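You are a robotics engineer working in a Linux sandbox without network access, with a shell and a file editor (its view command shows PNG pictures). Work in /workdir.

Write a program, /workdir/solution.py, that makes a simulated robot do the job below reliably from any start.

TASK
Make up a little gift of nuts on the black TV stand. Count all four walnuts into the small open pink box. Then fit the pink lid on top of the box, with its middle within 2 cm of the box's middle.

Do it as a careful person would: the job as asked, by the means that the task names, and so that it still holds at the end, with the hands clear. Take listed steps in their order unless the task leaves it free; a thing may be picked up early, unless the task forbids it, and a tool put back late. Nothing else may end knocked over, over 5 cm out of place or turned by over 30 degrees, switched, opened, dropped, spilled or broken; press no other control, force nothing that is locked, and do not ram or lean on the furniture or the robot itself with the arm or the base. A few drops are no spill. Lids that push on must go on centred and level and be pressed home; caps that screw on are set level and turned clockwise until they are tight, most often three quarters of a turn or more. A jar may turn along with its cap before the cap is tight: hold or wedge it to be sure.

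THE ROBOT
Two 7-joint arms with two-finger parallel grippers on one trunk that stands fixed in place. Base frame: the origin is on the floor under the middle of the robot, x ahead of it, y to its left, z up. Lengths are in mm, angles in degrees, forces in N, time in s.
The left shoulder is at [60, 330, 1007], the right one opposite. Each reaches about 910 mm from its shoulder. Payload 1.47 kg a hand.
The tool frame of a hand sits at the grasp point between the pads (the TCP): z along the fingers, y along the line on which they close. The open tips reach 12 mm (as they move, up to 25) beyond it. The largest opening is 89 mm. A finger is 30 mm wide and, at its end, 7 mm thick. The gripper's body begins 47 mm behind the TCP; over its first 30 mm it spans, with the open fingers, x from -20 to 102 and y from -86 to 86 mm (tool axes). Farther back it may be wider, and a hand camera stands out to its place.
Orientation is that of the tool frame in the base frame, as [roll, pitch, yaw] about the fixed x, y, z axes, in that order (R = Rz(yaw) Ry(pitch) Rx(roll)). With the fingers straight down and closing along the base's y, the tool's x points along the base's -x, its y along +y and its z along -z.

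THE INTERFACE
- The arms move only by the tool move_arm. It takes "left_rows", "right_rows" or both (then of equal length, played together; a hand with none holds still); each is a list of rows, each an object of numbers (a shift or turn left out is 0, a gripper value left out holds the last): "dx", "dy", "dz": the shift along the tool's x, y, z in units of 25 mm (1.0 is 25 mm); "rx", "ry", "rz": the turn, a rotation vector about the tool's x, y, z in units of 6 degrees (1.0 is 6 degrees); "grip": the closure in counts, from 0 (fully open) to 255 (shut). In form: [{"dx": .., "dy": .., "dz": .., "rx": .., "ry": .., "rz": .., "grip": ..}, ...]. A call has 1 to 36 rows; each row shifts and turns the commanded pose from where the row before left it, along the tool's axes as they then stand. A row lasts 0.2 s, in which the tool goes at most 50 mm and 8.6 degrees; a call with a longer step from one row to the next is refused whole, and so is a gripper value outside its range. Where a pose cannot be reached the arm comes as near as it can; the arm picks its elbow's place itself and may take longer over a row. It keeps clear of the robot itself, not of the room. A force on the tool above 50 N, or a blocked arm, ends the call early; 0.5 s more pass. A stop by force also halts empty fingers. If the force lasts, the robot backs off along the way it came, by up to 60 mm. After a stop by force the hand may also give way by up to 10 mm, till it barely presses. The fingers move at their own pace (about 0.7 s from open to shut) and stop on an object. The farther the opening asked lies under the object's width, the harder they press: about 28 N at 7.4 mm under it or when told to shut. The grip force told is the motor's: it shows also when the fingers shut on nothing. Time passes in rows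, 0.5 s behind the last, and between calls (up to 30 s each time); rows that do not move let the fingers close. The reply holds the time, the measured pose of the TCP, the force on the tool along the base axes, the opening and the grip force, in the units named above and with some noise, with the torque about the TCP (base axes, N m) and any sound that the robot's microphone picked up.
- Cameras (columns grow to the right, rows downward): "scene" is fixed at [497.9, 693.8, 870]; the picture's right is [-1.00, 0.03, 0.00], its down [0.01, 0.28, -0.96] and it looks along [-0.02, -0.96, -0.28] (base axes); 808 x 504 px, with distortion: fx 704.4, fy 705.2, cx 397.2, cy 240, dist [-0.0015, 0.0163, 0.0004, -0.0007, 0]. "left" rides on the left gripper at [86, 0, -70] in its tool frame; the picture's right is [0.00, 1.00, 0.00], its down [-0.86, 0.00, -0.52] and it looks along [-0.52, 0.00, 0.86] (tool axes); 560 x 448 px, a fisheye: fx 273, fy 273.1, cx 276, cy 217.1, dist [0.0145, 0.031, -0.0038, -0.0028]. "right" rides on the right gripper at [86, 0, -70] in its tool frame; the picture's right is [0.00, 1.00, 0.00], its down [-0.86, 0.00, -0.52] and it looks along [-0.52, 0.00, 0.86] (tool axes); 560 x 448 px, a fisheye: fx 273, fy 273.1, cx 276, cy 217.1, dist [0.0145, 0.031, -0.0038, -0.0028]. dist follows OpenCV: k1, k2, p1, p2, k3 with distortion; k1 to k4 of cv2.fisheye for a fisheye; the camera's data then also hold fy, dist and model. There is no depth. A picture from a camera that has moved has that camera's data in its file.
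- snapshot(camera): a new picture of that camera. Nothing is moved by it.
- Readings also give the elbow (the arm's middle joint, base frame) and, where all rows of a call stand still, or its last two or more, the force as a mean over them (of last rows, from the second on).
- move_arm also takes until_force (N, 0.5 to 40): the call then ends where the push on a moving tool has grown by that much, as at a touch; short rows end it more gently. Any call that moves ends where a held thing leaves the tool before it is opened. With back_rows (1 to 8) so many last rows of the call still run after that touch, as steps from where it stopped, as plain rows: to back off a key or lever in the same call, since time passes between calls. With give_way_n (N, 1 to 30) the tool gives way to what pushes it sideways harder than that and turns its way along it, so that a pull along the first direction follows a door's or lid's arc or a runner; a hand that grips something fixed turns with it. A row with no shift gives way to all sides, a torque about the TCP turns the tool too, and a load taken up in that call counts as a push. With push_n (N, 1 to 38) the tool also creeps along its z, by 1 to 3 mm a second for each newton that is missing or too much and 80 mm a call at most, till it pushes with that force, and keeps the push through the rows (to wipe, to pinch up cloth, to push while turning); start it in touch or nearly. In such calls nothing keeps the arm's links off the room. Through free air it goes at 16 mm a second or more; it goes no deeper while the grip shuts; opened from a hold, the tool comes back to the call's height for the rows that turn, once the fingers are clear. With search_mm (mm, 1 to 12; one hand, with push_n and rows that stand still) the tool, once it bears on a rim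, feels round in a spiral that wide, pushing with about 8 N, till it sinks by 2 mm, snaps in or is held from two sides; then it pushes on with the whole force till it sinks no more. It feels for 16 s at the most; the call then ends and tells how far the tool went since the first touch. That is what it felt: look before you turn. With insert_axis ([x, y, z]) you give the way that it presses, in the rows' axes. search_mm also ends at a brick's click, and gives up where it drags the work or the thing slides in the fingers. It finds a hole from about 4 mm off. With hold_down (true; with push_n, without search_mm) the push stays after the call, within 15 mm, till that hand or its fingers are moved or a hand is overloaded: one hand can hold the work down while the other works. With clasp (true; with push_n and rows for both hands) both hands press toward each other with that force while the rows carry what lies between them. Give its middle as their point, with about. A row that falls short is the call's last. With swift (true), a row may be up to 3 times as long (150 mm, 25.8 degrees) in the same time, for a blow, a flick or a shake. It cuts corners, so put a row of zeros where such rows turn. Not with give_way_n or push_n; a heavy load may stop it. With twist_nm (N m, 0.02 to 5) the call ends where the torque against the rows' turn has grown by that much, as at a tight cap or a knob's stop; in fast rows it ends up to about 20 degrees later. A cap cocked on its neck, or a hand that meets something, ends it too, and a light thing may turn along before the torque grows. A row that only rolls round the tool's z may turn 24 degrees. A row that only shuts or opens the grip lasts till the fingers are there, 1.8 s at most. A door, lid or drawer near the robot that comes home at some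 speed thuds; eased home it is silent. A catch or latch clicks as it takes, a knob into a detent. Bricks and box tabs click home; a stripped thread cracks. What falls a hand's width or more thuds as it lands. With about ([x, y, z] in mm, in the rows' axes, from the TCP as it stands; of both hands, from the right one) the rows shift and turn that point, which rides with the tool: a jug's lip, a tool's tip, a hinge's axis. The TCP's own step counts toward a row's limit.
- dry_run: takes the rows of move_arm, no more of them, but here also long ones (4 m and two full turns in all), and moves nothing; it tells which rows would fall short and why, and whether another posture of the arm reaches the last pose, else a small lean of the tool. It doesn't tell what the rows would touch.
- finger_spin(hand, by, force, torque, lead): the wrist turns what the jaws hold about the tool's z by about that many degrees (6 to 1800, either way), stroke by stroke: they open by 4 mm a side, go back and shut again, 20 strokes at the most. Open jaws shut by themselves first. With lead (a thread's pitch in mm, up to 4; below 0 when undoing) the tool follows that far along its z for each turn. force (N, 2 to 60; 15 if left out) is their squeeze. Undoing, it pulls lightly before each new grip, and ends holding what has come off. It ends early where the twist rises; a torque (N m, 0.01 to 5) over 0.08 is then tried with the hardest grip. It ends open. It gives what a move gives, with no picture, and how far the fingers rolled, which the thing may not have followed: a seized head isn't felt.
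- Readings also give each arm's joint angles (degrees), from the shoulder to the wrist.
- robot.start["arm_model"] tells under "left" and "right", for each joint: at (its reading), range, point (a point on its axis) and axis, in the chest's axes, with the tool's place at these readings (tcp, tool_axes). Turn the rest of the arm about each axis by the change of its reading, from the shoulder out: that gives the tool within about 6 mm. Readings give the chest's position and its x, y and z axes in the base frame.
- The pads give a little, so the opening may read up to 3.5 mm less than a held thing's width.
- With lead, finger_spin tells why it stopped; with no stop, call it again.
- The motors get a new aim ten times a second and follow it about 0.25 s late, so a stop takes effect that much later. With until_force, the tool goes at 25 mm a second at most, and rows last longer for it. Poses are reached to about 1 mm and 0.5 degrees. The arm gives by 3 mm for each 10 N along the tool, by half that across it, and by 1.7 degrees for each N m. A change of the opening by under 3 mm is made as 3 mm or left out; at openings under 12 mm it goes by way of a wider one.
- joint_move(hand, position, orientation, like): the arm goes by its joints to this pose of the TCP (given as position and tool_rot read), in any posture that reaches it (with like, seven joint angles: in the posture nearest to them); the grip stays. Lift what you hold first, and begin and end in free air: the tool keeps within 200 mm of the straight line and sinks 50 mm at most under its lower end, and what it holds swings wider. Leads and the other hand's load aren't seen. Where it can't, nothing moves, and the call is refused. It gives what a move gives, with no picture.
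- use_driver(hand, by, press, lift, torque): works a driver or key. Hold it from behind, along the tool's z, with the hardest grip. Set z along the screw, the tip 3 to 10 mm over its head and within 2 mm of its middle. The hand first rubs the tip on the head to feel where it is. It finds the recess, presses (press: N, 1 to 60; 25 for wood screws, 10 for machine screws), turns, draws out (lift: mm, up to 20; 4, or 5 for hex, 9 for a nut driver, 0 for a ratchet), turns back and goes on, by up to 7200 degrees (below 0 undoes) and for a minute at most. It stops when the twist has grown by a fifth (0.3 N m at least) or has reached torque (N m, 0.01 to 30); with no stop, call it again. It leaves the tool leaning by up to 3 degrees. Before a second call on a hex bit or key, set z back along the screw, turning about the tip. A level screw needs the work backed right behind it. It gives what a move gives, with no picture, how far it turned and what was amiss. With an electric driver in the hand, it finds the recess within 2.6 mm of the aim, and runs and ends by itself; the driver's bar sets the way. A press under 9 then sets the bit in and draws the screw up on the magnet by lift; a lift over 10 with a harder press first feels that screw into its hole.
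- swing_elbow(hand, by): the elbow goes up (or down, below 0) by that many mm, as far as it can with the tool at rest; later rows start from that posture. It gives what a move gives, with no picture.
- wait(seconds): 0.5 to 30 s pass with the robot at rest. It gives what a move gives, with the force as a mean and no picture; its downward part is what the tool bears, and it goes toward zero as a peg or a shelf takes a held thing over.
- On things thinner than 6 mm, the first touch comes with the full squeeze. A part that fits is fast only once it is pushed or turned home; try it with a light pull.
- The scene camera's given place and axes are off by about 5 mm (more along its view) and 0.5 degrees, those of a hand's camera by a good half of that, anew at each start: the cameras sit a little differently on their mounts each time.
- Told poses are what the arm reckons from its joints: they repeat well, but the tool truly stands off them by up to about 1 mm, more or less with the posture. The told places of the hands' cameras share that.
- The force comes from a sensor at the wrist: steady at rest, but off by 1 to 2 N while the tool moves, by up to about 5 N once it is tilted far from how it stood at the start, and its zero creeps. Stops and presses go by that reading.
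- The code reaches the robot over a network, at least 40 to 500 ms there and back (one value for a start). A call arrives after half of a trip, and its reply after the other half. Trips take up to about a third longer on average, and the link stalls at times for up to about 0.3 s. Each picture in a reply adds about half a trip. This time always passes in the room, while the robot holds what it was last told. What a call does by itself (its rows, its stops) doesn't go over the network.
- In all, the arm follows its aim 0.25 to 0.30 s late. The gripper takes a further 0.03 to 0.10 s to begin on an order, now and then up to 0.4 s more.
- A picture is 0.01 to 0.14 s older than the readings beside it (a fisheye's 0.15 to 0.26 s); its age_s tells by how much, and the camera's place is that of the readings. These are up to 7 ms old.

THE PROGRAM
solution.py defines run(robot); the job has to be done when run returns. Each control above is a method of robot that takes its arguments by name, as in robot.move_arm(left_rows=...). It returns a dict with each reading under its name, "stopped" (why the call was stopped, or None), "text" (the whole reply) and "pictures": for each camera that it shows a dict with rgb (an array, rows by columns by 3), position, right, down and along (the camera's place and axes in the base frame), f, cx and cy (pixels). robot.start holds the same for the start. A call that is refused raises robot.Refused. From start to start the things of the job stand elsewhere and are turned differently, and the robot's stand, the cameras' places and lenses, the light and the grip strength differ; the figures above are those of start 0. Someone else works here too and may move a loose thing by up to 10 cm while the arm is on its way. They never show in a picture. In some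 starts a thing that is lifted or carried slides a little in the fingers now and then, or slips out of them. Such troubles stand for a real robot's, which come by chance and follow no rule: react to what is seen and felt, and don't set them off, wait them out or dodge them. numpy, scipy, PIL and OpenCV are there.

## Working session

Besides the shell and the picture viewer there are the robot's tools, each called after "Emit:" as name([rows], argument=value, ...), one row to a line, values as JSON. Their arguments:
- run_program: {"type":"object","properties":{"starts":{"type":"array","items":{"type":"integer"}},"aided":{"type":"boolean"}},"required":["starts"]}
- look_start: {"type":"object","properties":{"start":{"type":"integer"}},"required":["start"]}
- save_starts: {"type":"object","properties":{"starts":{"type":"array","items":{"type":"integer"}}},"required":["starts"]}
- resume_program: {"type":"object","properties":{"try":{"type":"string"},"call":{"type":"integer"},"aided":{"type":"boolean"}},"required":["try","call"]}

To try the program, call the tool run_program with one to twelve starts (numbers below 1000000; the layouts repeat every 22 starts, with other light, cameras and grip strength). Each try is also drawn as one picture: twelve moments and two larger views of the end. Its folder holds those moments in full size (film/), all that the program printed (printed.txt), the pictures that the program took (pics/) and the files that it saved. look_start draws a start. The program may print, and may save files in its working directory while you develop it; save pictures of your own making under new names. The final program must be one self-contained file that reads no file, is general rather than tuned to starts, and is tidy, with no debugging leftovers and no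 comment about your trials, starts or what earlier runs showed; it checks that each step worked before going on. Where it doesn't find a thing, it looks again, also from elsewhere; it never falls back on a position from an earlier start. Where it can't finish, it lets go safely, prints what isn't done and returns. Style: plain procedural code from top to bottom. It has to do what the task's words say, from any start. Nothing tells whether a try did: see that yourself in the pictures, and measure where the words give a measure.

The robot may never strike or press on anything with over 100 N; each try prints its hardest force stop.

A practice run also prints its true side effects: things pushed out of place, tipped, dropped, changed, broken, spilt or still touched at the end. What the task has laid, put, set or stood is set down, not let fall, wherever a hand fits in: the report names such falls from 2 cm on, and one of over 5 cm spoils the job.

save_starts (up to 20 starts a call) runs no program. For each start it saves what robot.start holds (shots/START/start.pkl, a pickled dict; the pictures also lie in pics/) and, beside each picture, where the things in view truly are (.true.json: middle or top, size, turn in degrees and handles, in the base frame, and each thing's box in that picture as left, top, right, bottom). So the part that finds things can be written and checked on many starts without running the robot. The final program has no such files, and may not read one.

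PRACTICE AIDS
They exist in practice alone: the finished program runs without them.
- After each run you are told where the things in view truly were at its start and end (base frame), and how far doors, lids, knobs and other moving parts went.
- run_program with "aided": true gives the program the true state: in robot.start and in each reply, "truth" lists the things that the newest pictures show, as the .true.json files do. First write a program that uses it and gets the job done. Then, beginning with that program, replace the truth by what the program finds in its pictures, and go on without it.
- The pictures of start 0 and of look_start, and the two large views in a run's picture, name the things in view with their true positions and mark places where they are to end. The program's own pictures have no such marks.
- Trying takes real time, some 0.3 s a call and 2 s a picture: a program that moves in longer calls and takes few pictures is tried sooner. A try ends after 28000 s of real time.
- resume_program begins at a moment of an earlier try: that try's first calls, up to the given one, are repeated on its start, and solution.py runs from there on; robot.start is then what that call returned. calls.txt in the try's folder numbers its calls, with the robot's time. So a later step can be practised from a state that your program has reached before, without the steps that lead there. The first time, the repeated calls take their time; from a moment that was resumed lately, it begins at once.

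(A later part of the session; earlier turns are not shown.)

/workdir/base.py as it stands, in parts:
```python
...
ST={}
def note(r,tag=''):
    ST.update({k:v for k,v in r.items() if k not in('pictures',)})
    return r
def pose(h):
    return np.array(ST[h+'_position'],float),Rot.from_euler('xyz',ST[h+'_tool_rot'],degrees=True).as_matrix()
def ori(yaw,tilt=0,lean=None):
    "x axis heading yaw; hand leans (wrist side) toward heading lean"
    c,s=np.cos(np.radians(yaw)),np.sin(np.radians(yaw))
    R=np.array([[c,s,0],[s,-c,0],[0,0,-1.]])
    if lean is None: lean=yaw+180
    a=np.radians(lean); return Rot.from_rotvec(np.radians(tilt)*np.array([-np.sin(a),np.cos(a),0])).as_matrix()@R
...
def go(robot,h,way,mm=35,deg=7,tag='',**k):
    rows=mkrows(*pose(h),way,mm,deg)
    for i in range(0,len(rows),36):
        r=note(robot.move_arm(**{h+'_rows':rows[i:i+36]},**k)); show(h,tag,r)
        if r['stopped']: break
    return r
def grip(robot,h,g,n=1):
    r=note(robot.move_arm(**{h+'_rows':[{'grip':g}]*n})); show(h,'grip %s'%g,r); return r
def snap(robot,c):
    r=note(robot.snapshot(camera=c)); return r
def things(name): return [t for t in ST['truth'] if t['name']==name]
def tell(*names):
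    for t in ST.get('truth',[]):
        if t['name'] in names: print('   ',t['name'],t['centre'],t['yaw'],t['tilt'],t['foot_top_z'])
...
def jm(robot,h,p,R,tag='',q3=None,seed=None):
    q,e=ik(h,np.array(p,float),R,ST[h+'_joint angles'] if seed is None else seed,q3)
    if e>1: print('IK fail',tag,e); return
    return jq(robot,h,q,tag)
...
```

Emit:
run_program(starts=[11,33,55,77,99,121], aided=true)

```text
start 11: the program ran to its end; ended at 32 s after 22 calls; force stops 0; side effects: none; picture: runs/006_start11/film.png
truly, at the start (base frame, mm): walnut middle [608.0, -85.0, 487.0], turned -135.0 degrees; bead box middle [523.0, 127.0, 498.0], turned -163.0 degrees; walnut middle [544.0, -78.0, 487.0], turned -135.0 degrees; walnut middle [580.0, -14.0, 487.0], turned -135.0 degrees; walnut middle [513.0, -27.0, 487.0], turned -37.0 degrees; bead box lid middle [460.0, 237.0, 468.0], turned -166.0 degrees; pedestal bowl middle [712.0, -164.0, 537.0], turned -69.0 degrees; glass paperweight middle [604.0, -222.0, 491.0], turned -69.0 degrees; old telephone handset middle [693.0, -310.0, 504.0], turned -57.0 degrees; tablet case middle [562.0, -39.0, 466.0], turned -61.0 degrees; slim telephone middle [693.0, -310.0, 475.0], turned -57.0 degrees
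truly, at the end (base frame, mm): walnut middle [608.0, -85.0, 487.0], turned -135.0 degrees; bead box middle [523.0, 131.0, 498.0], turned -164.0 degrees; walnut middle [544.0, -78.0, 487.0], turned -135.0 degrees; walnut middle [580.0, -14.0, 487.0], turned -135.0 degrees; walnut middle [513.0, -27.0, 487.0], turned -37.0 degrees; bead box lid middle [523.0, 131.0, 534.0], turned -164.0 degrees; tablet case middle [562.0, -39.0, 466.0], turned -61.0 degrees; pedestal bowl middle [712.0, -164.0, 537.0], turned -69.0 degrees; book middle [620.0, -92.0, 335.0], turned 23.0 degrees; glass paperweight middle [604.0, -222.0, 491.0], turned -69.0 degrees; book middle [620.0, -92.0, 297.0], turned 13.0 degrees; old telephone handset middle [693.0, -310.0, 504.0], turned -57.0 degrees; slim telephone middle [693.0, -310.0, 475.0], turned -57.0 degrees
truly, parts that move: disc tray slides from 0 (shut) to 135 (open) mm: 0 at the start, 0 to 0 on the way, 0 at the end
 79.9 27.7 q [52.7, 61.0, -25.8, 106.4, 57.7, 27.0, 1.9] None []
OFFSET [-1.1 -2.5  0. ] -1.3
    bead box [523.0, 127.0, 498.0] -163.0 0 [460.0, 536.0]
    bead box lid [523.0, 126.0, 562.0] -163.0 0 [554.0, 571.0]
near t 15.6 [521.6, 129.8, 561.9] [179.9, 0.0, 15.7] F [-0.1, -0.2, -0.2] T [0.02, -0.02, 0.0] gap 79.9 27.6 q [51.5, 62.5, -24.4, 105.5, 58.2, 25.6, -0.1] None []
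    bead box [523.0, 127.0, 498.0] -163.0 0 [460.0, 536.0]
    bead box lid [521.0, 130.0, 549.0] -164.0 0 [541.0, 558.0]
push4 t 18.7 [521.8, 129.4, 556.0] [179.9, -0.2, 15.7] F [-0.2, -0.1, 4.4] T [0.04, -0.14, 0.0] gap 79.9 27.7 q [51.1, 63.4, -23.8, 104.9, 58.6, 24.9, -0.4] None []
    bead box [523.0, 127.0, 498.0] -163.0 0 [460.0, 536.0]
    bead box lid [522.0, 130.0, 544.0] -164.0 1 [535.0, 552.0]
push10 t 21.8 [523.0, 129.4, 555.0] [179.2, -0.1, 15.7] F [-0.3, 0.1, 10.1] T [-0.39, 0.17, 0.0] gap 79.9 27.9 q [50.2, 63.3, -23.1, 104.7, 59.1, 24.5, -1.4] None []
    bead box [524.0, 127.0, 498.0] -163.0 0 [460.0, 536.0]
    bead box lid [523.0, 130.0, 543.0] -164.0 1 [534.0, 552.0]
push20 t 24.9 [523.4, 129.1, 525.1] [179.4, -0.2, 15.7] F [-0.6, -0.2, 8.0] T [-0.24, -0.29, -0.02] gap 79.6 28.7 q [48.4, 68.0, -21.0, 100.8, 59.9, 22.7, -1.6] None []
    bead box [524.0, 129.0, 501.0] -164.0 5 [460.0, 541.0]
    bead box lid [523.0, 130.0, 542.0] -164.0 1 [533.0, 551.0]
push30 t 28.0 [525.1, 130.0, 504.3] [-179.6, -0.4, 15.8] F [-4.4, 1.8, 26.8] T [0.15, 0.38, -0.12] gap 81.9 26.3 q [48.2, 72.0, -20.8, 97.3, 59.0, 22.5, 0.2] None []
    bead box [524.0, 131.0, 498.0] -164.0 0 [460.0, 536.0]
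    bead box lid [524.0, 131.0, 534.0] -164.0 3 [524.0, 544.0]
ight_mean force: [0.11, -0.1, -0.13]
right_torque: [0.02, -0.01, 0.0]
right_finger_gap: 88.7
right_finger_force: 0.1
right_joint angles: [-38.9, 37.4, 63.6, 108.5, -39.1, 59.4, -138.5]
right_elbow: [241.9, -416.9, 1226.0]
left joints allow a turn about the tool's z of: [260.0, -180.0]
chest position: [-0.4, -0.0, 1007.1]
chest axes: [[1.0, 0.0, 0.0006], [0.0, 1.0, 0.0001], [-0.0006, -0.0001, 1.0]]
grip 0 t 30.1 [524.7, 130.3, 504.2] [-179.4, -0.4, 15.8] F [0.1, 0.0, 0.2] T [0.0, 0.03, 0.0] gap 88.7 0.0 q [48.2, 71.9, -20.8, 97.4, 58.7, 22.5, 0.5] None []
lift t 32.2 [516.9, 131.3, 586.9] [179.4, 0.2, 15.7] F [-0.2, -0.2, 0.0] T [0.04, -0.01, 0.0] gap 88.7 0.1 q [51.3, 57.4, -24.2, 109.7, 55.6, 25.4, 0.7] None []
    bead box [523.0, 131.0, 498.0] -164.0 0 [460.0, 536.0]
    bead box lid [523.0, 131.0, 534.0] -164.0 3 [524.0, 544.0]

start 33: the program ran to its end; ended at 37 s after 22 calls; force stops 0; side effects: none; picture: runs/006_start33/film.png
truly, at the start (base frame, mm): walnut middle [608.0, -85.0, 487.0], turned -135.0 degrees; bead box middle [523.0, 127.0, 498.0], turned -163.0 degrees; walnut middle [544.0, -78.0, 487.0], turned -135.0 degrees; walnut middle [580.0, -14.0, 487.0], turned -135.0 degrees; walnut middle [513.0, -27.0, 487.0], turned -37.0 degrees; bead box lid middle [460.0, 237.0, 468.0], turned -166.0 degrees; glass paperweight middle [604.0, -222.0, 491.0], turned -69.0 degrees; pedestal bowl middle [712.0, -164.0, 537.0], turned -69.0 degrees; tablet case middle [562.0, -39.0, 466.0], turned -61.0 degrees; old telephone handset middle [693.0, -310.0, 504.0], turned -57.0 degrees; slim telephone middle [693.0, -310.0, 475.0], turned -57.0 degrees
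truly, at the end (base frame, mm): walnut middle [608.0, -85.0, 487.0], turned -135.0 degrees; bead box middle [524.0, 128.0, 498.0], turned -163.0 degrees; walnut middle [544.0, -78.0, 487.0], turned -135.0 degrees; walnut middle [580.0, -14.0, 487.0], turned -135.0 degrees; walnut middle [513.0, -27.0, 487.0], turned -37.0 degrees; bead box lid middle [531.0, 124.0, 543.0], turned -162.0 degrees; tablet case middle [562.0, -39.0, 466.0], turned -61.0 degrees; book middle [620.0, -92.0, 335.0], turned 23.0 degrees; pedestal bowl middle [712.0, -164.0, 537.0], turned -69.0 degrees; glass paperweight middle [604.0, -222.0, 491.0], turned -69.0 degrees; book middle [620.0, -92.0, 317.0], turned 18.0 degrees; book middle [620.0, -92.0, 297.0], turned 13.0 degrees; old telephone handset middle [693.0, -310.0, 504.0], turned -57.0 degrees; slim telephone middle [693.0, -310.0, 475.0], turned -57.0 degrees
truly, parts that move: disc tray slides from 0 (shut) to 135 (open) mm: 0 at the start, 0 to 0 on the way, 0 at the end
 80.0 20.3 q [52.5, 60.8, -25.6, 106.5, 57.3, 26.7, 2.2] None []
OFFSET [1.6 3.7 0. ] 1.6
    bead box [523.0, 127.0, 498.0] -163.0 0 [460.0, 536.0]
    bead box lid [524.0, 129.0, 558.0] -163.0 0 [550.0, 567.0]
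near t 18.6 [524.6, 121.3, 560.6] [-179.9, 0.2, 18.6] F [-0.2, -0.1, -0.1] T [0.01, -0.04, -0.01] gap 80.0 20.7 q [52.3, 63.5, -25.0, 103.8, 57.4, 26.8, 4.7] None []
    bead box [523.0, 127.0, 498.0] -163.0 0 [460.0, 536.0]
    bead box lid [525.0, 123.0, 544.0] -161.0 0 [536.0, 552.0]
push4 t 22.1 [525.6, 121.4, 560.1] [-179.9, 0.1, 18.6] F [-0.3, 0.1, 5.0] T [-0.13, 0.16, -0.05] gap 80.0 20.9 q [52.1, 63.6, -25.0, 103.7, 57.4, 26.7, 4.6] None []
    bead box [523.0, 127.0, 498.0] -163.0 0 [460.0, 536.0]
    bead box lid [526.0, 123.0, 544.0] -161.0 0 [536.0, 552.0]
push10 t 25.6 [527.3, 120.8, 560.0] [-180.0, -0.1, 18.6] F [0.3, 0.0, 8.8] T [0.09, -0.04, 0.12] gap 80.0 20.5 q [52.1, 63.7, -24.9, 103.4, 57.4, 26.6, 4.6] None []
    bead box [523.0, 127.0, 498.0] -163.0 0 [460.0, 536.0]
    bead box lid [528.0, 122.0, 544.0] -161.0 0 [536.0, 552.0]
push20 t 29.2 [528.5, 121.0, 551.3] [-179.9, -0.2, 18.6] F [-2.0, 0.0, 17.8] T [0.16, 0.09, 0.0] gap 80.0 20.9 q [51.5, 65.2, -24.4, 102.1, 57.5, 26.2, 4.8] None []
    bead box [524.0, 127.0, 498.0] -163.0 0 [460.0, 536.0]
    bead box lid [528.0, 122.0, 544.0] -161.0 1 [534.0, 553.0]
push30 t 32.7 [529.1, 120.6, 549.7] [-178.6, -0.2, 18.9] F [-5.6, 1.0, 30.0] T [0.92, 0.48, 0.11] gap 80.0 21.0 q [52.6, 66.2, -25.6, 101.1, 56.0, 27.4, 7.2] None []
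    bead box [524.0, 127.0, 498.0] -163.0 0 [460.0, 536.0]
    bead box lid [529.0, 122.0, 544.0] -161.0 2 [533.0, 554.0]
right_mean force: [0.23, -0.4, -0.16]
right_torque: [0.05, 0.02, 0.01]
right_finger_gap: 89.0
right_finger_force: 0.0
right_joint angles: [-49.1, 21.7, 69.7, 134.5, -31.2, 41.9, -136.7]
right_elbow: [179.0, -393.0, 1271.9]
left joints allow a turn about the tool's z of: [260.0, -180.0]
chest position: [-0.6, 0.0, 1007.1]
chest axes: [[1.0, 0.0, 0.0006], [0.0, 1.0, 0.0001], [-0.0006, -0.0001, 1.0]]
grip 0 t 34.8 [529.0, 120.4, 549.1] [-178.5, -0.2, 18.9] F [-0.2, -0.1, 0.0] T [0.01, -0.01, 0.0] gap 89.0 0.0 q [52.5, 66.2, -25.5, 101.1, 55.7, 27.3, 7.5] None []
lift t 36.4 [519.1, 126.1, 585.5] [178.5, 0.6, 18.4] F [0.1, -0.3, -0.1] T [0.05, 0.02, -0.01] gap 89.0 0.0 q [51.3, 58.0, -24.3, 108.6, 57.2, 26.1, 2.3] None []
    bead box [524.0, 128.0, 498.0] -163.0 0 [460.0, 536.0]
    bead box lid [531.0, 124.0, 543.0] -162.0 13 [521.0, 564.0]

start 55: the program ran to its end; ended at 37 s after 22 calls; force stops 0; side effects: none; picture: runs/006_start55/film.png
truly, at the start (base frame, mm): walnut middle [608.0, -85.0, 487.0], turned -135.0 degrees; bead box middle [523.0, 127.0, 498.0], turned -163.0 degrees; walnut middle [544.0, -78.0, 487.0], turned -135.0 degrees; walnut middle [580.0, -14.0, 487.0], turned -135.0 degrees; walnut middle [513.0, -27.0, 487.0], turned -37.0 degrees; bead box lid middle [460.0, 237.0, 468.0], turned -166.0 degrees; pedestal bowl middle [712.0, -164.0, 537.0], turned -69.0 degrees; glass paperweight middle [604.0, -222.0, 491.0], turned -69.0 degrees; old telephone handset middle [693.0, -310.0, 504.0], turned -57.0 degrees; slim telephone middle [693.0, -310.0, 475.0], turned -57.0 degrees; tablet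 case middle [562.0, -39.0, 466.0], turned -61.0 degrees
truly, at the end (base frame, mm): walnut middle [608.0, -85.0, 487.0], turned -135.0 degrees; bead box middle [526.0, 127.0, 498.0], turned -162.0 degrees; walnut middle [544.0, -78.0, 487.0], turned -135.0 degrees; walnut middle [580.0, -14.0, 487.0], turned -135.0 degrees; walnut middle [513.0, -27.0, 487.0], turned -37.0 degrees; bead box lid middle [525.0, 129.0, 538.0], turned -161.0 degrees; tablet case middle [562.0, -39.0, 466.0], turned -61.0 degrees; pedestal bowl middle [712.0, -164.0, 537.0], turned -69.0 degrees; glass paperweight middle [604.0, -222.0, 491.0], turned -69.0 degrees; old telephone handset middle [693.0, -310.0, 504.0], turned -57.0 degrees; book middle [620.0, -92.0, 335.0], turned 23.0 degrees; slim telephone middle [693.0, -310.0, 475.0], turned -57.0 degrees; book middle [620.0, -92.0, 297.0], turned 13.0 degrees
truly, parts that move: disc tray slides from 0 (shut) to 135 (open) mm: 0 at the start, 0 to 0 on the way, 0 at the end
1 27.8 q [52.7, 60.9, -25.9, 106.5, 57.5, 26.9, 2.0] None []
OFFSET [ 0.6 -3.   0. ] 2.2
    bead box [523.0, 127.0, 498.0] -163.0 0 [460.0, 536.0]
    bead box lid [524.0, 127.0, 561.0] -163.0 0 [553.0, 570.0]
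near t 17.5 [521.6, 129.1, 561.2] [179.9, 0.0, 19.0] F [-0.3, 0.1, -0.5] T [-0.03, -0.04, 0.0] gap 80.1 27.5 q [51.8, 62.8, -24.7, 105.3, 58.8, 25.8, 2.9] None []
    bead box [523.0, 127.0, 498.0] -163.0 0 [460.0, 536.0]
    bead box lid [522.0, 130.0, 548.0] -161.0 0 [540.0, 556.0]
push4 t 21.1 [522.8, 129.8, 556.6] [179.8, 0.1, 18.9] F [-0.4, 0.6, 4.0] T [-0.11, 0.12, -0.01] gap 80.1 28.1 q [51.2, 63.5, -24.3, 104.6, 59.0, 25.7, 2.6] None []
    bead box [523.0, 127.0, 498.0] -163.0 0 [460.0, 536.0]
    bead box lid [523.0, 130.0, 544.0] -161.0 1 [535.0, 552.0]
push10 t 24.8 [523.7, 129.2, 556.3] [179.5, -0.3, 18.9] F [-1.8, 0.0, 11.8] T [-0.09, 0.19, 0.03] gap 80.1 27.9 q [51.0, 63.5, -23.9, 104.6, 59.3, 25.0, 2.2] None []
    bead box [523.0, 127.0, 498.0] -163.0 0 [460.0, 536.0]
    bead box lid [525.0, 129.0, 544.0] -161.0 1 [535.0, 553.0]
push20 t 28.4 [524.8, 129.1, 556.3] [179.6, -0.3, 19.0] F [-4.3, 1.9, 19.9] T [-0.11, -0.11, -0.1] gap 80.1 27.9 q [51.0, 63.7, -24.0, 104.3, 59.1, 25.1, 2.5] None []
    bead box [524.0, 127.0, 498.0] -163.0 0 [460.0, 536.0]
    bead box lid [526.0, 129.0, 544.0] -161.0 1 [535.0, 553.0]
push30 t 31.9 [526.4, 129.0, 533.8] [179.6, -0.6, 18.9] F [-4.3, 1.5, 24.7] T [0.08, -0.01, -0.03] gap 81.3 28.0 q [49.6, 67.2, -22.3, 101.3, 59.7, 23.6, 2.2] None []
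    bead box [526.0, 127.0, 498.0] -162.0 0 [460.0, 536.0]
    bead box lid [525.0, 129.0, 538.0] -161.0 10 [523.0, 552.0]
right_mean force: [0.01, -0.15, 0.14]
right_torque: [0.04, 0.02, 0.0]
right_finger_gap: 88.8
right_finger_force: 0.1
right_joint angles: [-39.9, 44.4, 60.7, 106.8, -46.2, 57.7, -138.9]
right_elbow: [261.0, -437.8, 1198.0]
left joints allow a turn about the tool's z of: [260.0, -180.0]
chest position: [-0.4, -0.2, 1007.0]
chest axes: [[1.0, 0.0, 0.0005], [0.0, 1.0, 0.0001], [-0.0005, -0.0001, 1.0]]
grip 0 t 34.1 [526.3, 128.9, 533.6] [179.6, -0.6, 18.9] F [-0.1, -0.1, -0.2] T [0.02, -0.01, 0.01] gap 88.8 0.1 q [49.5, 67.1, -22.2, 101.5, 59.6, 23.4, 2.2] None []
lift t 35.9 [517.5, 131.8, 588.5] [-179.7, 0.5, 19.4] F [-0.1, 0.1, 0.2] T [-0.01, 0.0, 0.01] gap 88.8 0.2 q [53.0, 58.1, -26.2, 109.1, 55.6, 27.3, 5.2] None []
    bead box [526.0, 127.0, 498.0] -162.0 0 [460.0, 536.0]
    bead box lid [525.0, 129.0, 538.0] -161.0 10 [523.0, 552.0]

start 77: the program ran to its end; ended at 35 s after 22 calls; force stops 0; side effects: none; picture: runs/006_start77/film.png
truly, at the start (base frame, mm): walnut middle [608.0, -85.0, 487.0], turned -135.0 degrees; bead box middle [523.0, 127.0, 498.0], turned -163.0 degrees; walnut middle [544.0, -78.0, 487.0], turned -135.0 degrees; walnut middle [580.0, -14.0, 487.0], turned -135.0 degrees; walnut middle [513.0, -27.0, 487.0], turned -37.0 degrees; bead box lid middle [460.0, 237.0, 468.0], turned -166.0 degrees; pedestal bowl middle [712.0, -164.0, 537.0], turned -69.0 degrees; glass paperweight middle [604.0, -222.0, 491.0], turned -69.0 degrees; tablet case middle [562.0, -39.0, 466.0], turned -61.0 degrees; old telephone handset middle [693.0, -310.0, 504.0], turned -57.0 degrees; slim telephone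 middle [693.0, -310.0, 475.0], turned -57.0 degrees
truly, at the end (base frame, mm): walnut middle [608.0, -85.0, 487.0], turned -135.0 degrees; bead box middle [524.0, 128.0, 498.0], turned -160.0 degrees; walnut middle [544.0, -78.0, 487.0], turned -135.0 degrees; walnut middle [580.0, -14.0, 487.0], turned -135.0 degrees; walnut middle [513.0, -27.0, 487.0], turned -37.0 degrees; bead box lid middle [523.0, 131.0, 537.0], turned -160.0 degrees; tablet case middle [562.0, -39.0, 466.0], turned -61.0 degrees; pedestal bowl middle [712.0, -164.0, 537.0], turned -69.0 degrees; glass paperweight middle [604.0, -222.0, 491.0], turned -69.0 degrees; book middle [620.0, -92.0, 335.0], turned 23.0 degrees; old telephone handset middle [693.0, -310.0, 504.0], turned -57.0 degrees; slim telephone middle [693.0, -310.0, 475.0], turned -57.0 degrees
truly, parts that move: disc tray slides from 0 (shut) to 135 (open) mm: 0 at the start, 0 to 0 on the way, 0 at the end
80.0 27.9 q [52.7, 60.7, -25.8, 106.7, 57.8, 26.7, 1.6] None []
OFFSET [-1.2 -5.7  0. ] 2.7
    bead box [523.0, 127.0, 498.0] -163.0 0 [460.0, 536.0]
    bead box lid [523.0, 128.0, 562.0] -163.0 0 [554.0, 570.0]
near t 17.5 [520.2, 130.6, 561.0] [-179.8, 0.3, 19.9] F [0.1, 0.0, -0.1] T [0.0, 0.01, 0.0] gap 80.0 28.0 q [52.1, 62.8, -25.1, 105.5, 58.8, 26.3, 3.9] None []
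    bead box [523.0, 127.0, 498.0] -163.0 0 [460.0, 536.0]
    bead box lid [521.0, 131.0, 548.0] -160.0 0 [540.0, 556.0]
push4 t 20.8 [520.8, 131.0, 556.7] [180.0, 0.0, 19.9] F [0.2, 0.1, 2.5] T [0.03, -0.09, -0.01] gap 80.0 27.7 q [51.7, 63.4, -24.5, 105.1, 59.2, 25.5, 3.4] None []
    bead box [523.0, 127.0, 498.0] -163.0 0 [460.0, 536.0]
    bead box lid [521.0, 132.0, 544.0] -160.0 0 [536.0, 552.0]
push10 t 24.0 [522.7, 130.5, 556.6] [-180.0, -0.4, 19.9] F [-0.9, -0.5, 10.1] T [0.19, -0.27, 0.08] gap 80.0 27.8 q [51.7, 63.6, -24.5, 104.8, 59.2, 25.2, 3.7] None []
    bead box [524.0, 127.0, 498.0] -163.0 0 [460.0, 536.0]
    bead box lid [523.0, 131.0, 544.0] -160.0 0 [536.0, 552.0]
push20 t 27.3 [523.5, 130.6, 555.0] [179.3, 0.0, 20.0] F [-2.6, 2.8, 18.8] T [-0.41, 0.11, 0.02] gap 80.0 27.8 q [50.6, 63.6, -23.7, 104.5, 59.7, 25.1, 2.6] None []
    bead box [525.0, 127.0, 498.0] -162.0 0 [460.0, 536.0]
    bead box lid [524.0, 131.0, 543.0] -160.0 2 [533.0, 553.0]
push30 t 30.5 [524.5, 131.0, 531.0] [179.8, -0.8, 20.0] F [-4.2, 2.2, 23.7] T [-0.03, -0.08, -0.03] gap 81.2 27.2 q [49.7, 67.6, -22.2, 101.5, 60.3, 23.1, 2.9] None []
    bead box [525.0, 127.0, 498.0] -160.0 0 [460.0, 536.0]
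    bead box lid [524.0, 131.0, 537.0] -160.0 10 [523.0, 552.0]
ight_mean force: [0.11, -0.11, -0.07]
right_torque: [0.0, 0.01, 0.01]
right_finger_gap: 88.8
right_finger_force: 0.1
right_joint angles: [-19.2, 34.3, 44.5, 104.5, -29.5, 53.4, -141.5]
right_elbow: [257.0, -360.0, 1228.1]
left joints allow a turn about the tool's z of: [260.0, -180.0]
chest position: [-0.5, -0.1, 1007.1]
chest axes: [[1.0, 0.0, 0.0005], [0.0, 1.0, 0.0001], [-0.0005, -0.0001, 1.0]]
grip 0 t 32.6 [523.8, 131.2, 531.0] [179.8, -0.8, 20.0] F [0.3, 0.1, 0.2] T [-0.01, 0.04, 0.01] gap 88.8 0.1 q [49.6, 67.4, -22.1, 101.7, 60.1, 22.9, 2.9] None []
lift t 34.3 [516.4, 132.8, 587.6] [-179.6, 0.5, 19.5] F [-0.3, -0.1, -0.1] T [0.03, -0.04, 0.01] gap 88.8 0.1 q [53.0, 58.1, -26.2, 109.3, 55.7, 27.3, 5.2] None []
    bead box [524.0, 128.0, 498.0] -160.0 0 [460.0, 536.0]
    bead box lid [523.0, 131.0, 537.0] -160.0 10 [523.0, 552.0]

start 99: the program ran to its end; ended at 36 s after 22 calls; force stops 0; side effects: none; picture: runs/006_start99/film.png
truly, at the start (base frame, mm): walnut middle [608.0, -85.0, 487.0], turned -135.0 degrees; bead box middle [523.0, 127.0, 498.0], turned -163.0 degrees; walnut middle [544.0, -78.0, 487.0], turned -135.0 degrees; walnut middle [580.0, -14.0, 487.0], turned -135.0 degrees; walnut middle [513.0, -27.0, 487.0], turned -37.0 degrees; bead box lid middle [460.0, 237.0, 468.0], turned -166.0 degrees; pedestal bowl middle [712.0, -164.0, 537.0], turned -69.0 degrees; glass paperweight middle [604.0, -222.0, 491.0], turned -69.0 degrees; tablet case middle [562.0, -39.0, 466.0], turned -61.0 degrees; old telephone handset middle [693.0, -310.0, 504.0], turned -57.0 degrees; slim telephone middle [693.0, -310.0, 475.0], turned -57.0 degrees
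truly, at the end (base frame, mm): walnut middle [608.0, -85.0, 487.0], turned -135.0 degrees; bead box middle [523.0, 128.0, 498.0], turned -160.0 degrees; walnut middle [544.0, -78.0, 487.0], turned -135.0 degrees; walnut middle [580.0, -14.0, 487.0], turned -135.0 degrees; walnut middle [513.0, -27.0, 487.0], turned -37.0 degrees; bead box lid middle [523.0, 129.0, 533.0], turned -160.0 degrees; tablet case middle [562.0, -39.0, 466.0], turned -61.0 degrees; pedestal bowl middle [712.0, -164.0, 537.0], turned -69.0 degrees; glass paperweight middle [604.0, -222.0, 491.0], turned -69.0 degrees; old telephone handset middle [693.0, -310.0, 504.0], turned -57.0 degrees; book middle [620.0, -92.0, 335.0], turned 23.0 degrees; book middle [620.0, -92.0, 317.0], turned 18.0 degrees; slim telephone middle [693.0, -310.0, 475.0], turned -57.0 degrees; book middle [620.0, -92.0, 297.0], turned 13.0 degrees
p 80.3 28.3 q [52.4, 60.7, -25.5, 106.6, 57.1, 26.6, 1.9] None []
OFFSET [-0.5 -5.1  0. ] 2.5
    bead box [523.0, 127.0, 498.0] -163.0 0 [460.0, 536.0]
    bead box lid [523.0, 128.0, 562.0] -163.0 0 [554.0, 570.0]
near t 18.3 [520.9, 130.5, 560.9] [-180.0, -0.1, 19.7] F [0.1, -0.3, 0.1] T [0.03, 0.02, 0.0] gap 80.3 27.5 q [51.7, 62.7, -24.5, 105.6, 58.6, 25.5, 3.7] None []
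    bead box [523.0, 127.0, 498.0] -163.0 0 [460.0, 536.0]
    bead box lid [521.0, 130.0, 548.0] -160.0 0 [540.0, 556.0]
push4 t 21.6 [521.9, 130.1, 557.0] [179.9, -0.3, 19.7] F [-1.0, 0.1, 5.3] T [-0.05, 0.06, -0.02] gap 80.3 28.1 q [51.4, 63.3, -24.1, 105.0, 58.8, 25.0, 3.6] None []
    bead box [523.0, 127.0, 498.0] -163.0 0 [460.0, 536.0]
    bead box lid [522.0, 130.0, 544.0] -160.0 0 [535.0, 552.0]
push10 t 24.8 [523.5, 129.9, 556.4] [179.4, -0.3, 19.7] F [-0.1, 1.2, 10.0] T [-0.16, -0.23, -0.03] gap 80.1 27.8 q [50.8, 63.3, -23.7, 104.8, 59.2, 24.8, 2.9] None []
    bead box [523.0, 127.0, 498.0] -163.0 0 [460.0, 536.0]
    bead box lid [524.0, 130.0, 544.0] -160.0 1 [535.0, 552.0]
push20 t 28.1 [523.4, 129.1, 543.3] [179.2, -0.3, 19.6] F [-0.9, -0.2, 8.3] T [-0.25, -0.2, -0.03] gap 80.7 27.8 q [49.7, 65.2, -22.3, 103.2, 59.9, 23.7, 2.2] None []
    bead box [524.0, 127.0, 499.0] -161.0 2 [460.0, 538.0]
    bead box lid [523.0, 129.0, 540.0] -160.0 6 [528.0, 552.0]
push30 t 31.4 [525.0, 128.4, 503.6] [179.9, -0.6, 19.7] F [-5.5, -0.2, 26.4] T [0.31, 0.1, 0.03] gap 82.7 26.2 q [48.0, 72.1, -20.5, 97.2, 59.8, 22.1, 3.4] None []
    bead box [524.0, 128.0, 498.0] -160.0 0 [460.0, 536.0]
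    bead box lid [523.0, 129.0, 533.0] -160.0 3 [523.0, 543.0]
right_mean force: [-0.05, -0.1, 0.26]
right_torque: [0.01, 0.0, 0.01]
right_finger_gap: 88.9
right_finger_force: 0.1
right_joint angles: [-16.7, 36.0, 40.2, 106.8, -30.4, 48.4, -141.1]
right_elbow: [265.8, -356.1, 1219.9]
left joints allow a turn about the tool's z of: [260.0, -180.0]
chest position: [-0.6, -0.1, 1007.0]
chest axes: [[1.0, 0.0, 0.0005], [0.0, 1.0, 0.0001], [-0.0005, -0.0001, 1.0]]
grip 0 t 33.2 [525.0, 128.5, 503.6] [-179.9, -0.6, 19.8] F [-0.3, 0.0, 0.0] T [-0.01, -0.05, 0.0] gap 88.9 0.0 q [48.1, 72.0, -20.5, 97.3, 59.5, 22.1, 3.8] None []
lift t 35.5 [517.8, 133.9, 587.9] [-180.0, 0.6, 19.7] F [0.2, 0.3, -0.4] T [-0.04, 0.03, 0.0] gap 88.9 0.1 q [51.7, 57.6, -25.1, 109.4, 55.1, 26.6, 5.1] None []
    bead box [523.0, 128.0, 498.0] -160.0 0 [460.0, 536.0]
    bead box lid [523.0, 129.0, 533.0] -160.0 3 [524.0, 543.0]

start 121: the program ran to its end; ended at 33 s after 22 calls; force stops 0; side effects: none; picture: runs/006_start121/film.png
truly, at the start (base frame, mm): walnut middle [608.0, -85.0, 487.0], turned -135.0 degrees; bead box middle [523.0, 127.0, 498.0], turned -163.0 degrees; walnut middle [544.0, -78.0, 487.0], turned -135.0 degrees; walnut middle [580.0, -14.0, 487.0], turned -135.0 degrees; walnut middle [513.0, -27.0, 487.0], turned -37.0 degrees; bead box lid middle [460.0, 237.0, 468.0], turned -166.0 degrees
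truly, at the end (base frame, mm): walnut middle [608.0, -85.0, 487.0], turned -135.0 degrees; bead box middle [524.0, 128.0, 498.0], turned -163.0 degrees; walnut middle [544.0, -78.0, 487.0], turned -135.0 degrees; walnut middle [580.0, -14.0, 487.0], turned -135.0 degrees; walnut middle [513.0, -27.0, 487.0], turned -37.0 degrees; bead box lid middle [522.0, 119.0, 543.0], turned -164.0 degrees; tablet case middle [562.0, -39.0, 466.0], turned -61.0 degrees; book middle [620.0, -92.0, 335.0], turned 23.0 degrees; pedestal bowl middle [712.0, -164.0, 537.0], turned -69.0 degrees; book middle [620.0, -92.0, 317.0], turned 18.0 degrees; glass paperweight middle [604.0, -222.0, 491.0], turned -69.0 degrees; book middle [620.0, -92.0, 297.0], turned 13.0 degrees
truly, parts that move: disc tray slides from 0 (shut) to 135 (open) mm: 0 at the start, 0 to 0 on the way, 0 at the end
] gap 79.9 27.5 q [52.8, 60.8, -25.7, 106.6, 57.2, 26.5, 2.5] None []
OFFSET [-3.1  5.   0. ] -0.3
    bead box [523.0, 127.0, 498.0] -163.0 0 [460.0, 536.0]
    bead box lid [523.0, 126.0, 562.0] -163.0 0 [554.0, 570.0]
near t 16.3 [521.5, 122.2, 560.5] [-179.9, 0.5, 16.6] F [-0.3, 0.0, -0.3] T [0.0, -0.04, 0.0] gap 79.9 27.5 q [51.9, 63.0, -24.5, 104.4, 57.2, 26.5, 2.5] None []
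    bead box [523.0, 127.0, 498.0] -163.0 0 [460.0, 536.0]
    bead box lid [522.0, 122.0, 547.0] -163.0 1 [539.0, 556.0]
push4 t 19.5 [521.2, 122.1, 554.7] [-180.0, 0.3, 16.6] F [0.2, -0.1, 2.8] T [0.0, -0.19, -0.01] gap 79.9 27.7 q [51.4, 63.8, -23.8, 103.9, 57.6, 25.8, 2.2] None []
    bead box [523.0, 127.0, 498.0] -163.0 0 [460.0, 536.0]
    bead box lid [521.0, 122.0, 544.0] -163.0 0 [536.0, 552.0]
push10 t 22.8 [523.6, 121.0, 554.0] [179.8, 0.0, 16.7] F [-1.2, 0.6, 9.1] T [-0.05, -0.28, 0.02] gap 79.9 27.2 q [51.3, 64.1, -23.7, 103.5, 57.6, 25.5, 2.2] None []
    bead box [524.0, 127.0, 498.0] -163.0 0 [460.0, 536.0]
    bead box lid [524.0, 121.0, 544.0] -163.0 0 [536.0, 552.0]
push20 t 26.1 [524.1, 120.9, 553.5] [179.9, 0.1, 16.6] F [-5.4, 1.1, 21.4] T [0.08, 0.02, 0.0] gap 79.9 27.6 q [51.2, 64.2, -23.7, 103.2, 57.3, 25.8, 2.5] None []
    bead box [524.0, 127.0, 498.0] -163.0 0 [460.0, 536.0]
    bead box lid [524.0, 121.0, 544.0] -163.0 0 [536.0, 552.0]
push30 t 29.3 [525.1, 120.9, 550.3] [-179.2, 0.0, 16.9] F [-7.3, 0.5, 31.6] T [0.65, 0.29, 0.1] gap 79.9 27.8 q [51.8, 65.3, -24.4, 102.2, 56.4, 26.3, 4.2] None []
    bead box [524.0, 127.0, 498.0] -163.0 0 [460.0, 536.0]
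    bead box lid [525.0, 121.0, 544.0] -163.0 1 [534.0, 553.0]
]
right_mean force: [0.21, -0.03, -0.24]
right_torque: [-0.01, 0.04, 0.0]
right_finger_gap: 88.7
right_finger_force: 0.0
right_joint angles: [-34.0, 31.8, -6.4, 77.9, 3.6, 70.6, 139.4]
right_elbow: [221.0, -446.0, 1229.0]
left joints allow a turn about the tool's z of: [260.0, -180.0]
chest position: [-0.6, -0.1, 1006.9]
chest axes: [[1.0, 0.0, 0.0007], [0.0, 1.0, 0.0001], [-0.0007, -0.0001, 1.0]]
grip 0 t 31.6 [524.5, 121.5, 550.3] [-178.9, 0.0, 16.8] F [-0.2, 0.1, -0.1] T [-0.02, -0.02, 0.0] gap 88.7 0.0 q [52.0, 65.2, -24.5, 102.4, 55.9, 26.4, 4.7] None []
lift t 33.0 [518.5, 123.5, 585.0] [178.8, 0.4, 16.3] F [-0.1, 0.2, -0.3] T [-0.02, -0.02, 0.0] gap 88.7 0.1 q [51.6, 58.0, -24.1, 108.6, 56.4, 25.8, 1.2] None []
    bead box [524.0, 128.0, 498.0] -163.0 0 [460.0, 536.0]
    bead box lid [522.0, 119.0, 543.0] -164.0 14 [521.0, 564.0]
```

```bash
cd /workdir; cat >> base.py <<'E'
_log=open('log.txt','w')
def print(*a): _log.write(' '.join(map(str,a))+'\n'); _log.flush()
def show(h,tag,r):
    print(tag,r[h+'_position'],r[h+'_tool_rot'],'F',r[h+'_wrist_force'],'gap',r[h+'_finger_gap'],r[h+'_finger_force'],(r['stopped'] or '')[:60])
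E
cat > e5.py <<'E'
def run(robot):
    note(robot.start)
    h='left'
    jm(robot,h,(400,200,720),ori(180),'a',q3=-20)
    jm(robot,h,(400,200,720),ori(277),'a',q3=-20)
    jm(robot,h,(480,50,620),ori(-37),'a',q3=-28)
    for c,w,deep,off in [((513,-27),-37,5,15),((580,-14),-45,2,-15)]:
        grip(robot,h,110)
        go(robot,h,[((*c,600),ori(w))],tag='above');snap(robot,'left')
        go(robot,h,[((*c,512-deep),ori(w))],mm=15,tag='down',until_force=5);snap(robot,'left')
        grip(robot,h,255);snap(robot,'left')
        go(robot,h,[((*c,600),ori(w))],tag='up');snap(robot,'left');tell('walnut')
        b=np.array([523,127,0])+ori(-73)[:,0]*off
        go(robot,h,[(b+[0,0,600],ori(-73))],tag='over');snap(robot,'left')
        go(robot,h,[(b+[0,0,565],ori(-73))],tag='over')
        r=go(robot,h,[(b+[0,0,495],ori(-73))],mm=2,tag='in',until_force=2.5);snap(robot,'left');snap(robot,'scene');tell('walnut','bead box')
        p,R=pose(h)
        go(robot,h,[(p+[0,0,4],R)],tag='ease')
        r=grip(robot,h,int((89.4-r['left_finger_gap']-5)/.3535));print(r['text'][-200:]);snap(robot,'left');tell('walnut','bead box')
        go(robot,h,[(b+[0,0,600],ori(-73))],mm=15,tag='out');snap(robot,'left');tell('walnut','bead box')
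    grip(robot,h,0)
    jm(robot,h,(460,237,600),ori(14),'above',q3=-20)
    go(robot,h,[((460,237,480),ori(14))],mm=15,tag='down',until_force=6)
    grip(robot,h,255)
    go(robot,h,[((460,237,600),ori(14))],mm=20,tag='up')
    jm(robot,h,(523,127,575),ori(17),'over',q3=-28)
    snap(robot,'left'); b=things('bead box')[0]; l=things('bead box lid')[0];p,R=pose(h)
    tell('bead box lid','bead box')
    inhand=R.T@(np.array(l['centre'])-[0,0,8]-p)
    Rb=ori(b['yaw']+180); ex,ey=Rb[:,0],Rb[:,1]
    top=np.array([*b['centre'][:2],536.])+2*ex+2*ey
    low=np.array([42,37,0.])
    def at(off,z,a):
        Q=Rb@Rot.from_rotvec([a,-a,0],degrees=True).as_matrix()
        corner=top+Rb@low+off*(ex+ey)+[0,0,z]
        return corner-Q@low-Q@inhand,Q
    for args,f in [((4,6,4),0),((4,-3.5,4),3),((-4,-3.5,4),5),((-4,-3.5,0),5),((-4,-12,0),10)]:
        go(robot,h,[at(*args)],mm=1.5 if f else 10,deg=1,tag=str(args),**({'until_force':f} if f else {}));snap(robot,'left');tell('bead box lid','bead box')
    grip(robot,h,0);p,R=pose(h)
    go(robot,h,[(p+[0,0,35],R)],mm=10,tag='lift');snap(robot,'left');tell('bead box lid','bead box')
    grip(robot,h,200)
    for f in (4,15,25,35):
        go(robot,h,[(p*[1,1,0]+[0,0,545],R)],mm=2,tag='press%d'%f,until_force=f);snap(robot,'left');tell('bead box lid','bead box');print(ST['text'][-300:])
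    go(robot,h,[(p+[0,0,60],R)],mm=10,tag='lift');snap(robot,'left');snap(robot,'scene');tell('bead box lid','bead box')
E
cat base.py e5.py > solution.py
```

```text
(no output)
```

Emit:
run_program(starts=[11], aided=true)

```text
start 11: the program ran to its end; ended at 95 s after 75 calls; force stops 0; side effects: none; picture: runs/007_start11/film.png
truly, at the start (base frame, mm): walnut middle [608.0, -85.0, 487.0], turned -135.0 degrees; bead box middle [523.0, 127.0, 498.0], turned -163.0 degrees; walnut middle [544.0, -78.0, 487.0], turned -135.0 degrees; walnut middle [580.0, -14.0, 487.0], turned -135.0 degrees; walnut middle [513.0, -27.0, 487.0], turned -37.0 degrees; bead box lid middle [460.0, 237.0, 468.0], turned -166.0 degrees; pedestal bowl middle [712.0, -164.0, 537.0], turned -69.0 degrees; glass paperweight middle [604.0, -222.0, 491.0], turned -69.0 degrees; old telephone handset middle [693.0, -310.0, 504.0], turned -57.0 degrees; tablet case middle [562.0, -39.0, 466.0], turned -61.0 degrees; slim telephone middle [693.0, -310.0, 475.0], turned -57.0 degrees
truly, at the end (base frame, mm): walnut middle [608.0, -85.0, 487.0], turned -135.0 degrees; bead box middle [525.0, 128.0, 498.0], turned -163.0 degrees; walnut middle [544.0, -78.0, 487.0], turned -135.0 degrees; walnut middle [580.0, -14.0, 487.0], turned -135.0 degrees; walnut middle [513.0, -27.0, 487.0], turned -37.0 degrees; bead box lid middle [527.0, 128.0, 532.0], turned -163.0 degrees; tablet case middle [562.0, -39.0, 466.0], turned -61.0 degrees; pedestal bowl middle [712.0, -164.0, 537.0], turned -69.0 degrees; book middle [620.0, -92.0, 335.0], turned 23.0 degrees; glass paperweight middle [604.0, -222.0, 491.0], turned -69.0 degrees; old telephone handset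 middle [693.0, -310.0, 504.0], turned -57.0 degrees; book middle [620.0, -92.0, 297.0], turned 13.0 degrees; slim telephone middle [693.0, -310.0, 475.0], turned -57.0 degrees
```

```bash
cd /workdir; ls runs/007_start11; grep -v "want\|^right_\|^chest\|left joints\|walnut \[608\|walnut \[544" runs/007_start11/log.txt | cut -c1-150 | awk '!(/walnut/ && s[$0]++)' | head -110
```

```text
calls.txt
film
film.png
log.txt
pics
printed.txt
solution.py
a [400.8, 199.9, 720.4] [-179.9, 0.0, 179.9] F [0.3, 0.1, -0.1] gap 88.7 0.1 
a [400.1, 200.1, 720.0] [-179.9, 0.1, -83.0] F [0.0, -0.3, 0.0] gap 88.7 0.0 
a [479.7, 49.8, 619.8] [-179.8, 0.2, -37.1] F [-0.1, 0.3, 0.0] gap 88.7 0.0 
grip 110 [479.8, 49.6, 620.0] [-179.8, 0.1, -37.1] F [0.1, -0.1, 0.0] gap 50.7 0.1 
above [513.0, -27.0, 599.6] [179.8, 0.2, -37.2] F [0.4, -0.3, 0.2] gap 50.7 0.0 
down [513.7, -26.0, 548.3] [179.8, -0.2, -36.8] F [0.2, -0.2, 0.2] gap 50.7 0.0 stopped in row 5 (left hand): the force on the tool changed 
grip 255 [513.7, -26.9, 548.5] [179.8, -0.2, -36.7] F [0.3, -0.2, 0.2] gap 0.0 20.6 
up [512.0, -26.7, 599.8] [-179.9, 0.2, -37.3] F [0.1, -0.1, -0.3] gap 0.0 20.6 
    walnut [580.0, -14.0, 487.0] -135.0 0 [472.0, 502.0]
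    walnut [513.0, -27.0, 487.0] -37.0 0 [472.0, 502.0]
over [527.2, 112.5, 600.0] [-179.8, -0.2, -72.8] F [0.0, -0.2, 0.1] gap 0.0 20.8 
over [528.2, 112.1, 565.9] [-179.9, -0.2, -72.8] F [0.3, -0.3, 0.2] gap 0.0 20.5 
in [528.2, 112.5, 502.7] [179.9, 0.1, -73.3] F [0.1, -0.2, 0.3] gap 0.0 21.0 stopped in row 34 (left hand): the force on the tool changed
    bead box [524.0, 127.0, 498.0] -163.0 0 [460.0, 536.0]
ease [526.8, 113.0, 506.8] [179.8, 0.1, -73.3] F [0.1, -0.1, 0.0] gap 0.0 20.4 
grip 238 [526.9, 113.1, 506.8] [179.8, 0.1, -73.3] F [0.1, -0.2, 0.2] gap 6.1 0.1 

    bead box [524.0, 127.0, 498.0] -163.0 0 [460.0, 536.0]
out [527.5, 111.4, 600.2] [-179.8, 0.4, -73.2] F [-0.3, -0.3, -0.1] gap 6.1 0.0 
    bead box [524.0, 127.0, 498.0] -163.0 0 [460.0, 536.0]
grip 110 [528.1, 111.3, 600.2] [-179.9, 0.3, -73.1] F [0.0, 0.1, 0.1] gap 50.0 0.0 
above [579.7, -14.1, 599.9] [-179.9, -0.2, -45.0] F [0.0, 0.1, 0.2] gap 50.0 0.1 
down [580.0, -14.4, 533.7] [180.0, -0.4, -45.1] F [0.1, -0.5, 0.3] gap 50.0 0.0 stopped in row 6 (left hand): the force on the tool changed 
grip 255 [580.1, -14.1, 534.1] [179.9, -0.3, -44.7] F [1.4, -1.0, 1.6] gap 0.0 22.7 
up [579.5, -13.8, 599.3] [-179.9, 0.4, -45.3] F [0.1, 0.0, 0.1] gap 0.0 22.8 
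over [518.6, 140.8, 600.1] [180.0, 0.1, -72.8] F [0.0, 0.0, 0.1] gap 0.0 23.0 
over [518.8, 141.6, 564.2] [-180.0, 0.1, -73.3] F [0.2, -0.1, -0.3] gap 0.0 23.4 
in [520.0, 140.7, 502.6] [-180.0, 0.0, -72.8] F [0.4, 0.1, 0.6] gap 0.0 22.9 stopped in row 33 (left hand): the force on the tool changed
    bead box [524.0, 127.0, 498.0] -163.0 0 [460.0, 536.0]
ease [519.4, 141.8, 506.3] [-180.0, 0.0, -72.8] F [0.0, -0.1, 0.1] gap 0.0 22.7 
grip 238 [519.4, 141.8, 506.3] [-180.0, 0.0, -72.8] F [-0.1, -0.1, 0.1] gap 6.1 0.0 

    bead box [524.0, 127.0, 498.0] -163.0 0 [460.0, 536.0]
out [518.4, 140.9, 600.2] [-180.0, 0.1, -72.8] F [0.1, -0.2, -0.1] gap 6.1 0.1 
    bead box [524.0, 127.0, 498.0] -163.0 0 [460.0, 536.0]
grip 0 [518.4, 141.1, 600.0] [-180.0, 0.1, -72.8] F [0.1, -0.2, -0.1] gap 88.7 0.1 
above [460.1, 237.3, 600.2] [-179.8, 0.0, 14.2] F [0.0, -0.1, 0.2] gap 88.7 0.0 
down [460.1, 236.0, 479.7] [179.8, 0.3, 14.0] F [0.0, 0.0, 0.0] gap 88.7 0.1 
grip 255 [460.1, 236.0, 479.7] [179.8, 0.3, 14.0] F [-0.1, -0.1, 0.5] gap 79.9 27.8 
up [458.8, 236.7, 599.3] [-179.9, -0.2, 13.9] F [-0.1, -0.1, -0.2] gap 79.9 27.5 
over [522.6, 126.9, 575.1] [-179.8, 0.0, 17.0] F [0.0, 0.1, -0.3] gap 79.9 28.3 
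    bead box [524.0, 127.0, 498.0] -163.0 0 [460.0, 536.0]
    bead box lid [523.0, 127.0, 563.0] -163.0 0 [555.0, 572.0]
(4, 6, 4) [533.0, 122.6, 566.8] [-176.4, 4.1, 17.1] F [0.0, 0.0, -0.2] gap 79.9 27.7 
    bead box [524.0, 127.0, 498.0] -163.0 0 [460.0, 536.0]
    bead box lid [533.0, 123.0, 555.0] -163.0 5 [542.0, 569.0]
(4, -3.5, 4) [533.8, 121.9, 558.5] [-176.0, 3.8, 17.2] F [0.2, -0.1, 0.0] gap 79.9 28.2 
    bead box [524.0, 127.0, 498.0] -163.0 0 [460.0, 536.0]
    bead box lid [534.0, 123.0, 547.0] -163.0 5 [533.0, 561.0]
(-4, -3.5, 4) [522.6, 126.5, 558.7] [-175.8, 4.2, 17.2] F [0.0, -0.3, 0.0] gap 79.9 27.7 
    bead box [522.0, 128.0, 498.0] -163.0 0 [460.0, 536.0]
    bead box lid [522.0, 127.0, 547.0] -163.0 6 [533.0, 561.0]
(-4, -3.5, 0) [521.5, 128.3, 553.5] [-179.8, -0.2, 16.9] F [0.2, 0.3, 1.9] gap 79.9 27.9 
    bead box [522.0, 129.0, 498.0] -163.0 0 [460.0, 536.0]
    bead box lid [522.0, 129.0, 542.0] -163.0 1 [533.0, 550.0]
(-4, -12, 0) [521.1, 128.4, 549.8] [179.7, -0.1, 17.0] F [-0.4, 0.2, 3.1] gap 79.9 27.4 stopped in row 7 (left hand): the force on the tool changed 
    bead box [521.0, 129.0, 498.0] -163.0 0 [460.0, 536.0]
    bead box lid [522.0, 129.0, 538.0] -163.0 0 [530.0, 547.0]
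grip 0 [521.1, 128.5, 549.7] [179.7, -0.1, 17.0] F [0.1, 0.0, 0.2] gap 88.7 0.0 
lift [520.9, 128.6, 584.6] [179.7, -0.1, 17.0] F [0.0, -0.3, 0.0] gap 88.7 0.0 
    bead box [521.0, 129.0, 498.0] -163.0 0 [460.0, 536.0]
    bead box lid [522.0, 129.0, 538.0] -163.0 0 [530.0, 547.0]
grip 200 [520.9, 128.4, 584.3] [179.7, -0.1, 17.0] F [-0.1, -0.2, 0.1] gap 18.7 0.1 
press4 [521.7, 127.5, 571.6] [179.7, -0.1, 17.0] F [0.0, 0.0, 0.4] gap 18.7 0.1 stopped in row 9 (left hand): the force on the tool changed 
    bead box [521.0, 129.0, 498.0] -163.0 0 [460.0, 536.0]
    bead box lid [522.0, 129.0, 538.0] -163.0 0 [530.0, 547.0]
taken
press15 [521.0, 128.0, 570.4] [179.7, -0.1, 17.0] F [0.0, 0.0, 0.1] gap 18.7 0.1 stopped in row 6 (left hand): the force on the tool changed 
    bead box [522.0, 129.0, 498.0] -163.0 0 [460.0, 536.0]
    bead box lid [523.0, 129.0, 536.0] -163.0 0 [528.0, 545.0]
taken
press25 [524.3, 127.1, 565.1] [179.8, -0.1, 17.0] F [-0.6, 0.0, 2.3] gap 18.7 0.2 stopped in row 10 (left hand): the force on the tool changed
    bead box [524.0, 129.0, 498.0] -163.0 0 [460.0, 536.0]
    bead box lid [526.0, 128.0, 532.0] -163.0 0 [524.0, 540.0]
taken
press35 [525.7, 126.3, 565.1] [179.8, 0.0, 17.0] F [-0.9, 0.1, 2.7] gap 18.7 0.2 stopped in row 10 (left hand): the force on the tool changed
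    bead box [525.0, 128.0, 498.0] -163.0 0 [460.0, 536.0]
    bead box lid [527.0, 128.0, 532.0] -163.0 0 [524.0, 540.0]
taken
lift [519.8, 129.4, 609.1] [179.7, -0.1, 17.0] F [-0.1, -0.2, -0.1] gap 18.7 0.2 
    bead box [525.0, 128.0, 498.0] -163.0 0 [460.0, 536.0]
    bead box lid [527.0, 128.0, 532.0] -163.0 0 [524.0, 540.0]
```

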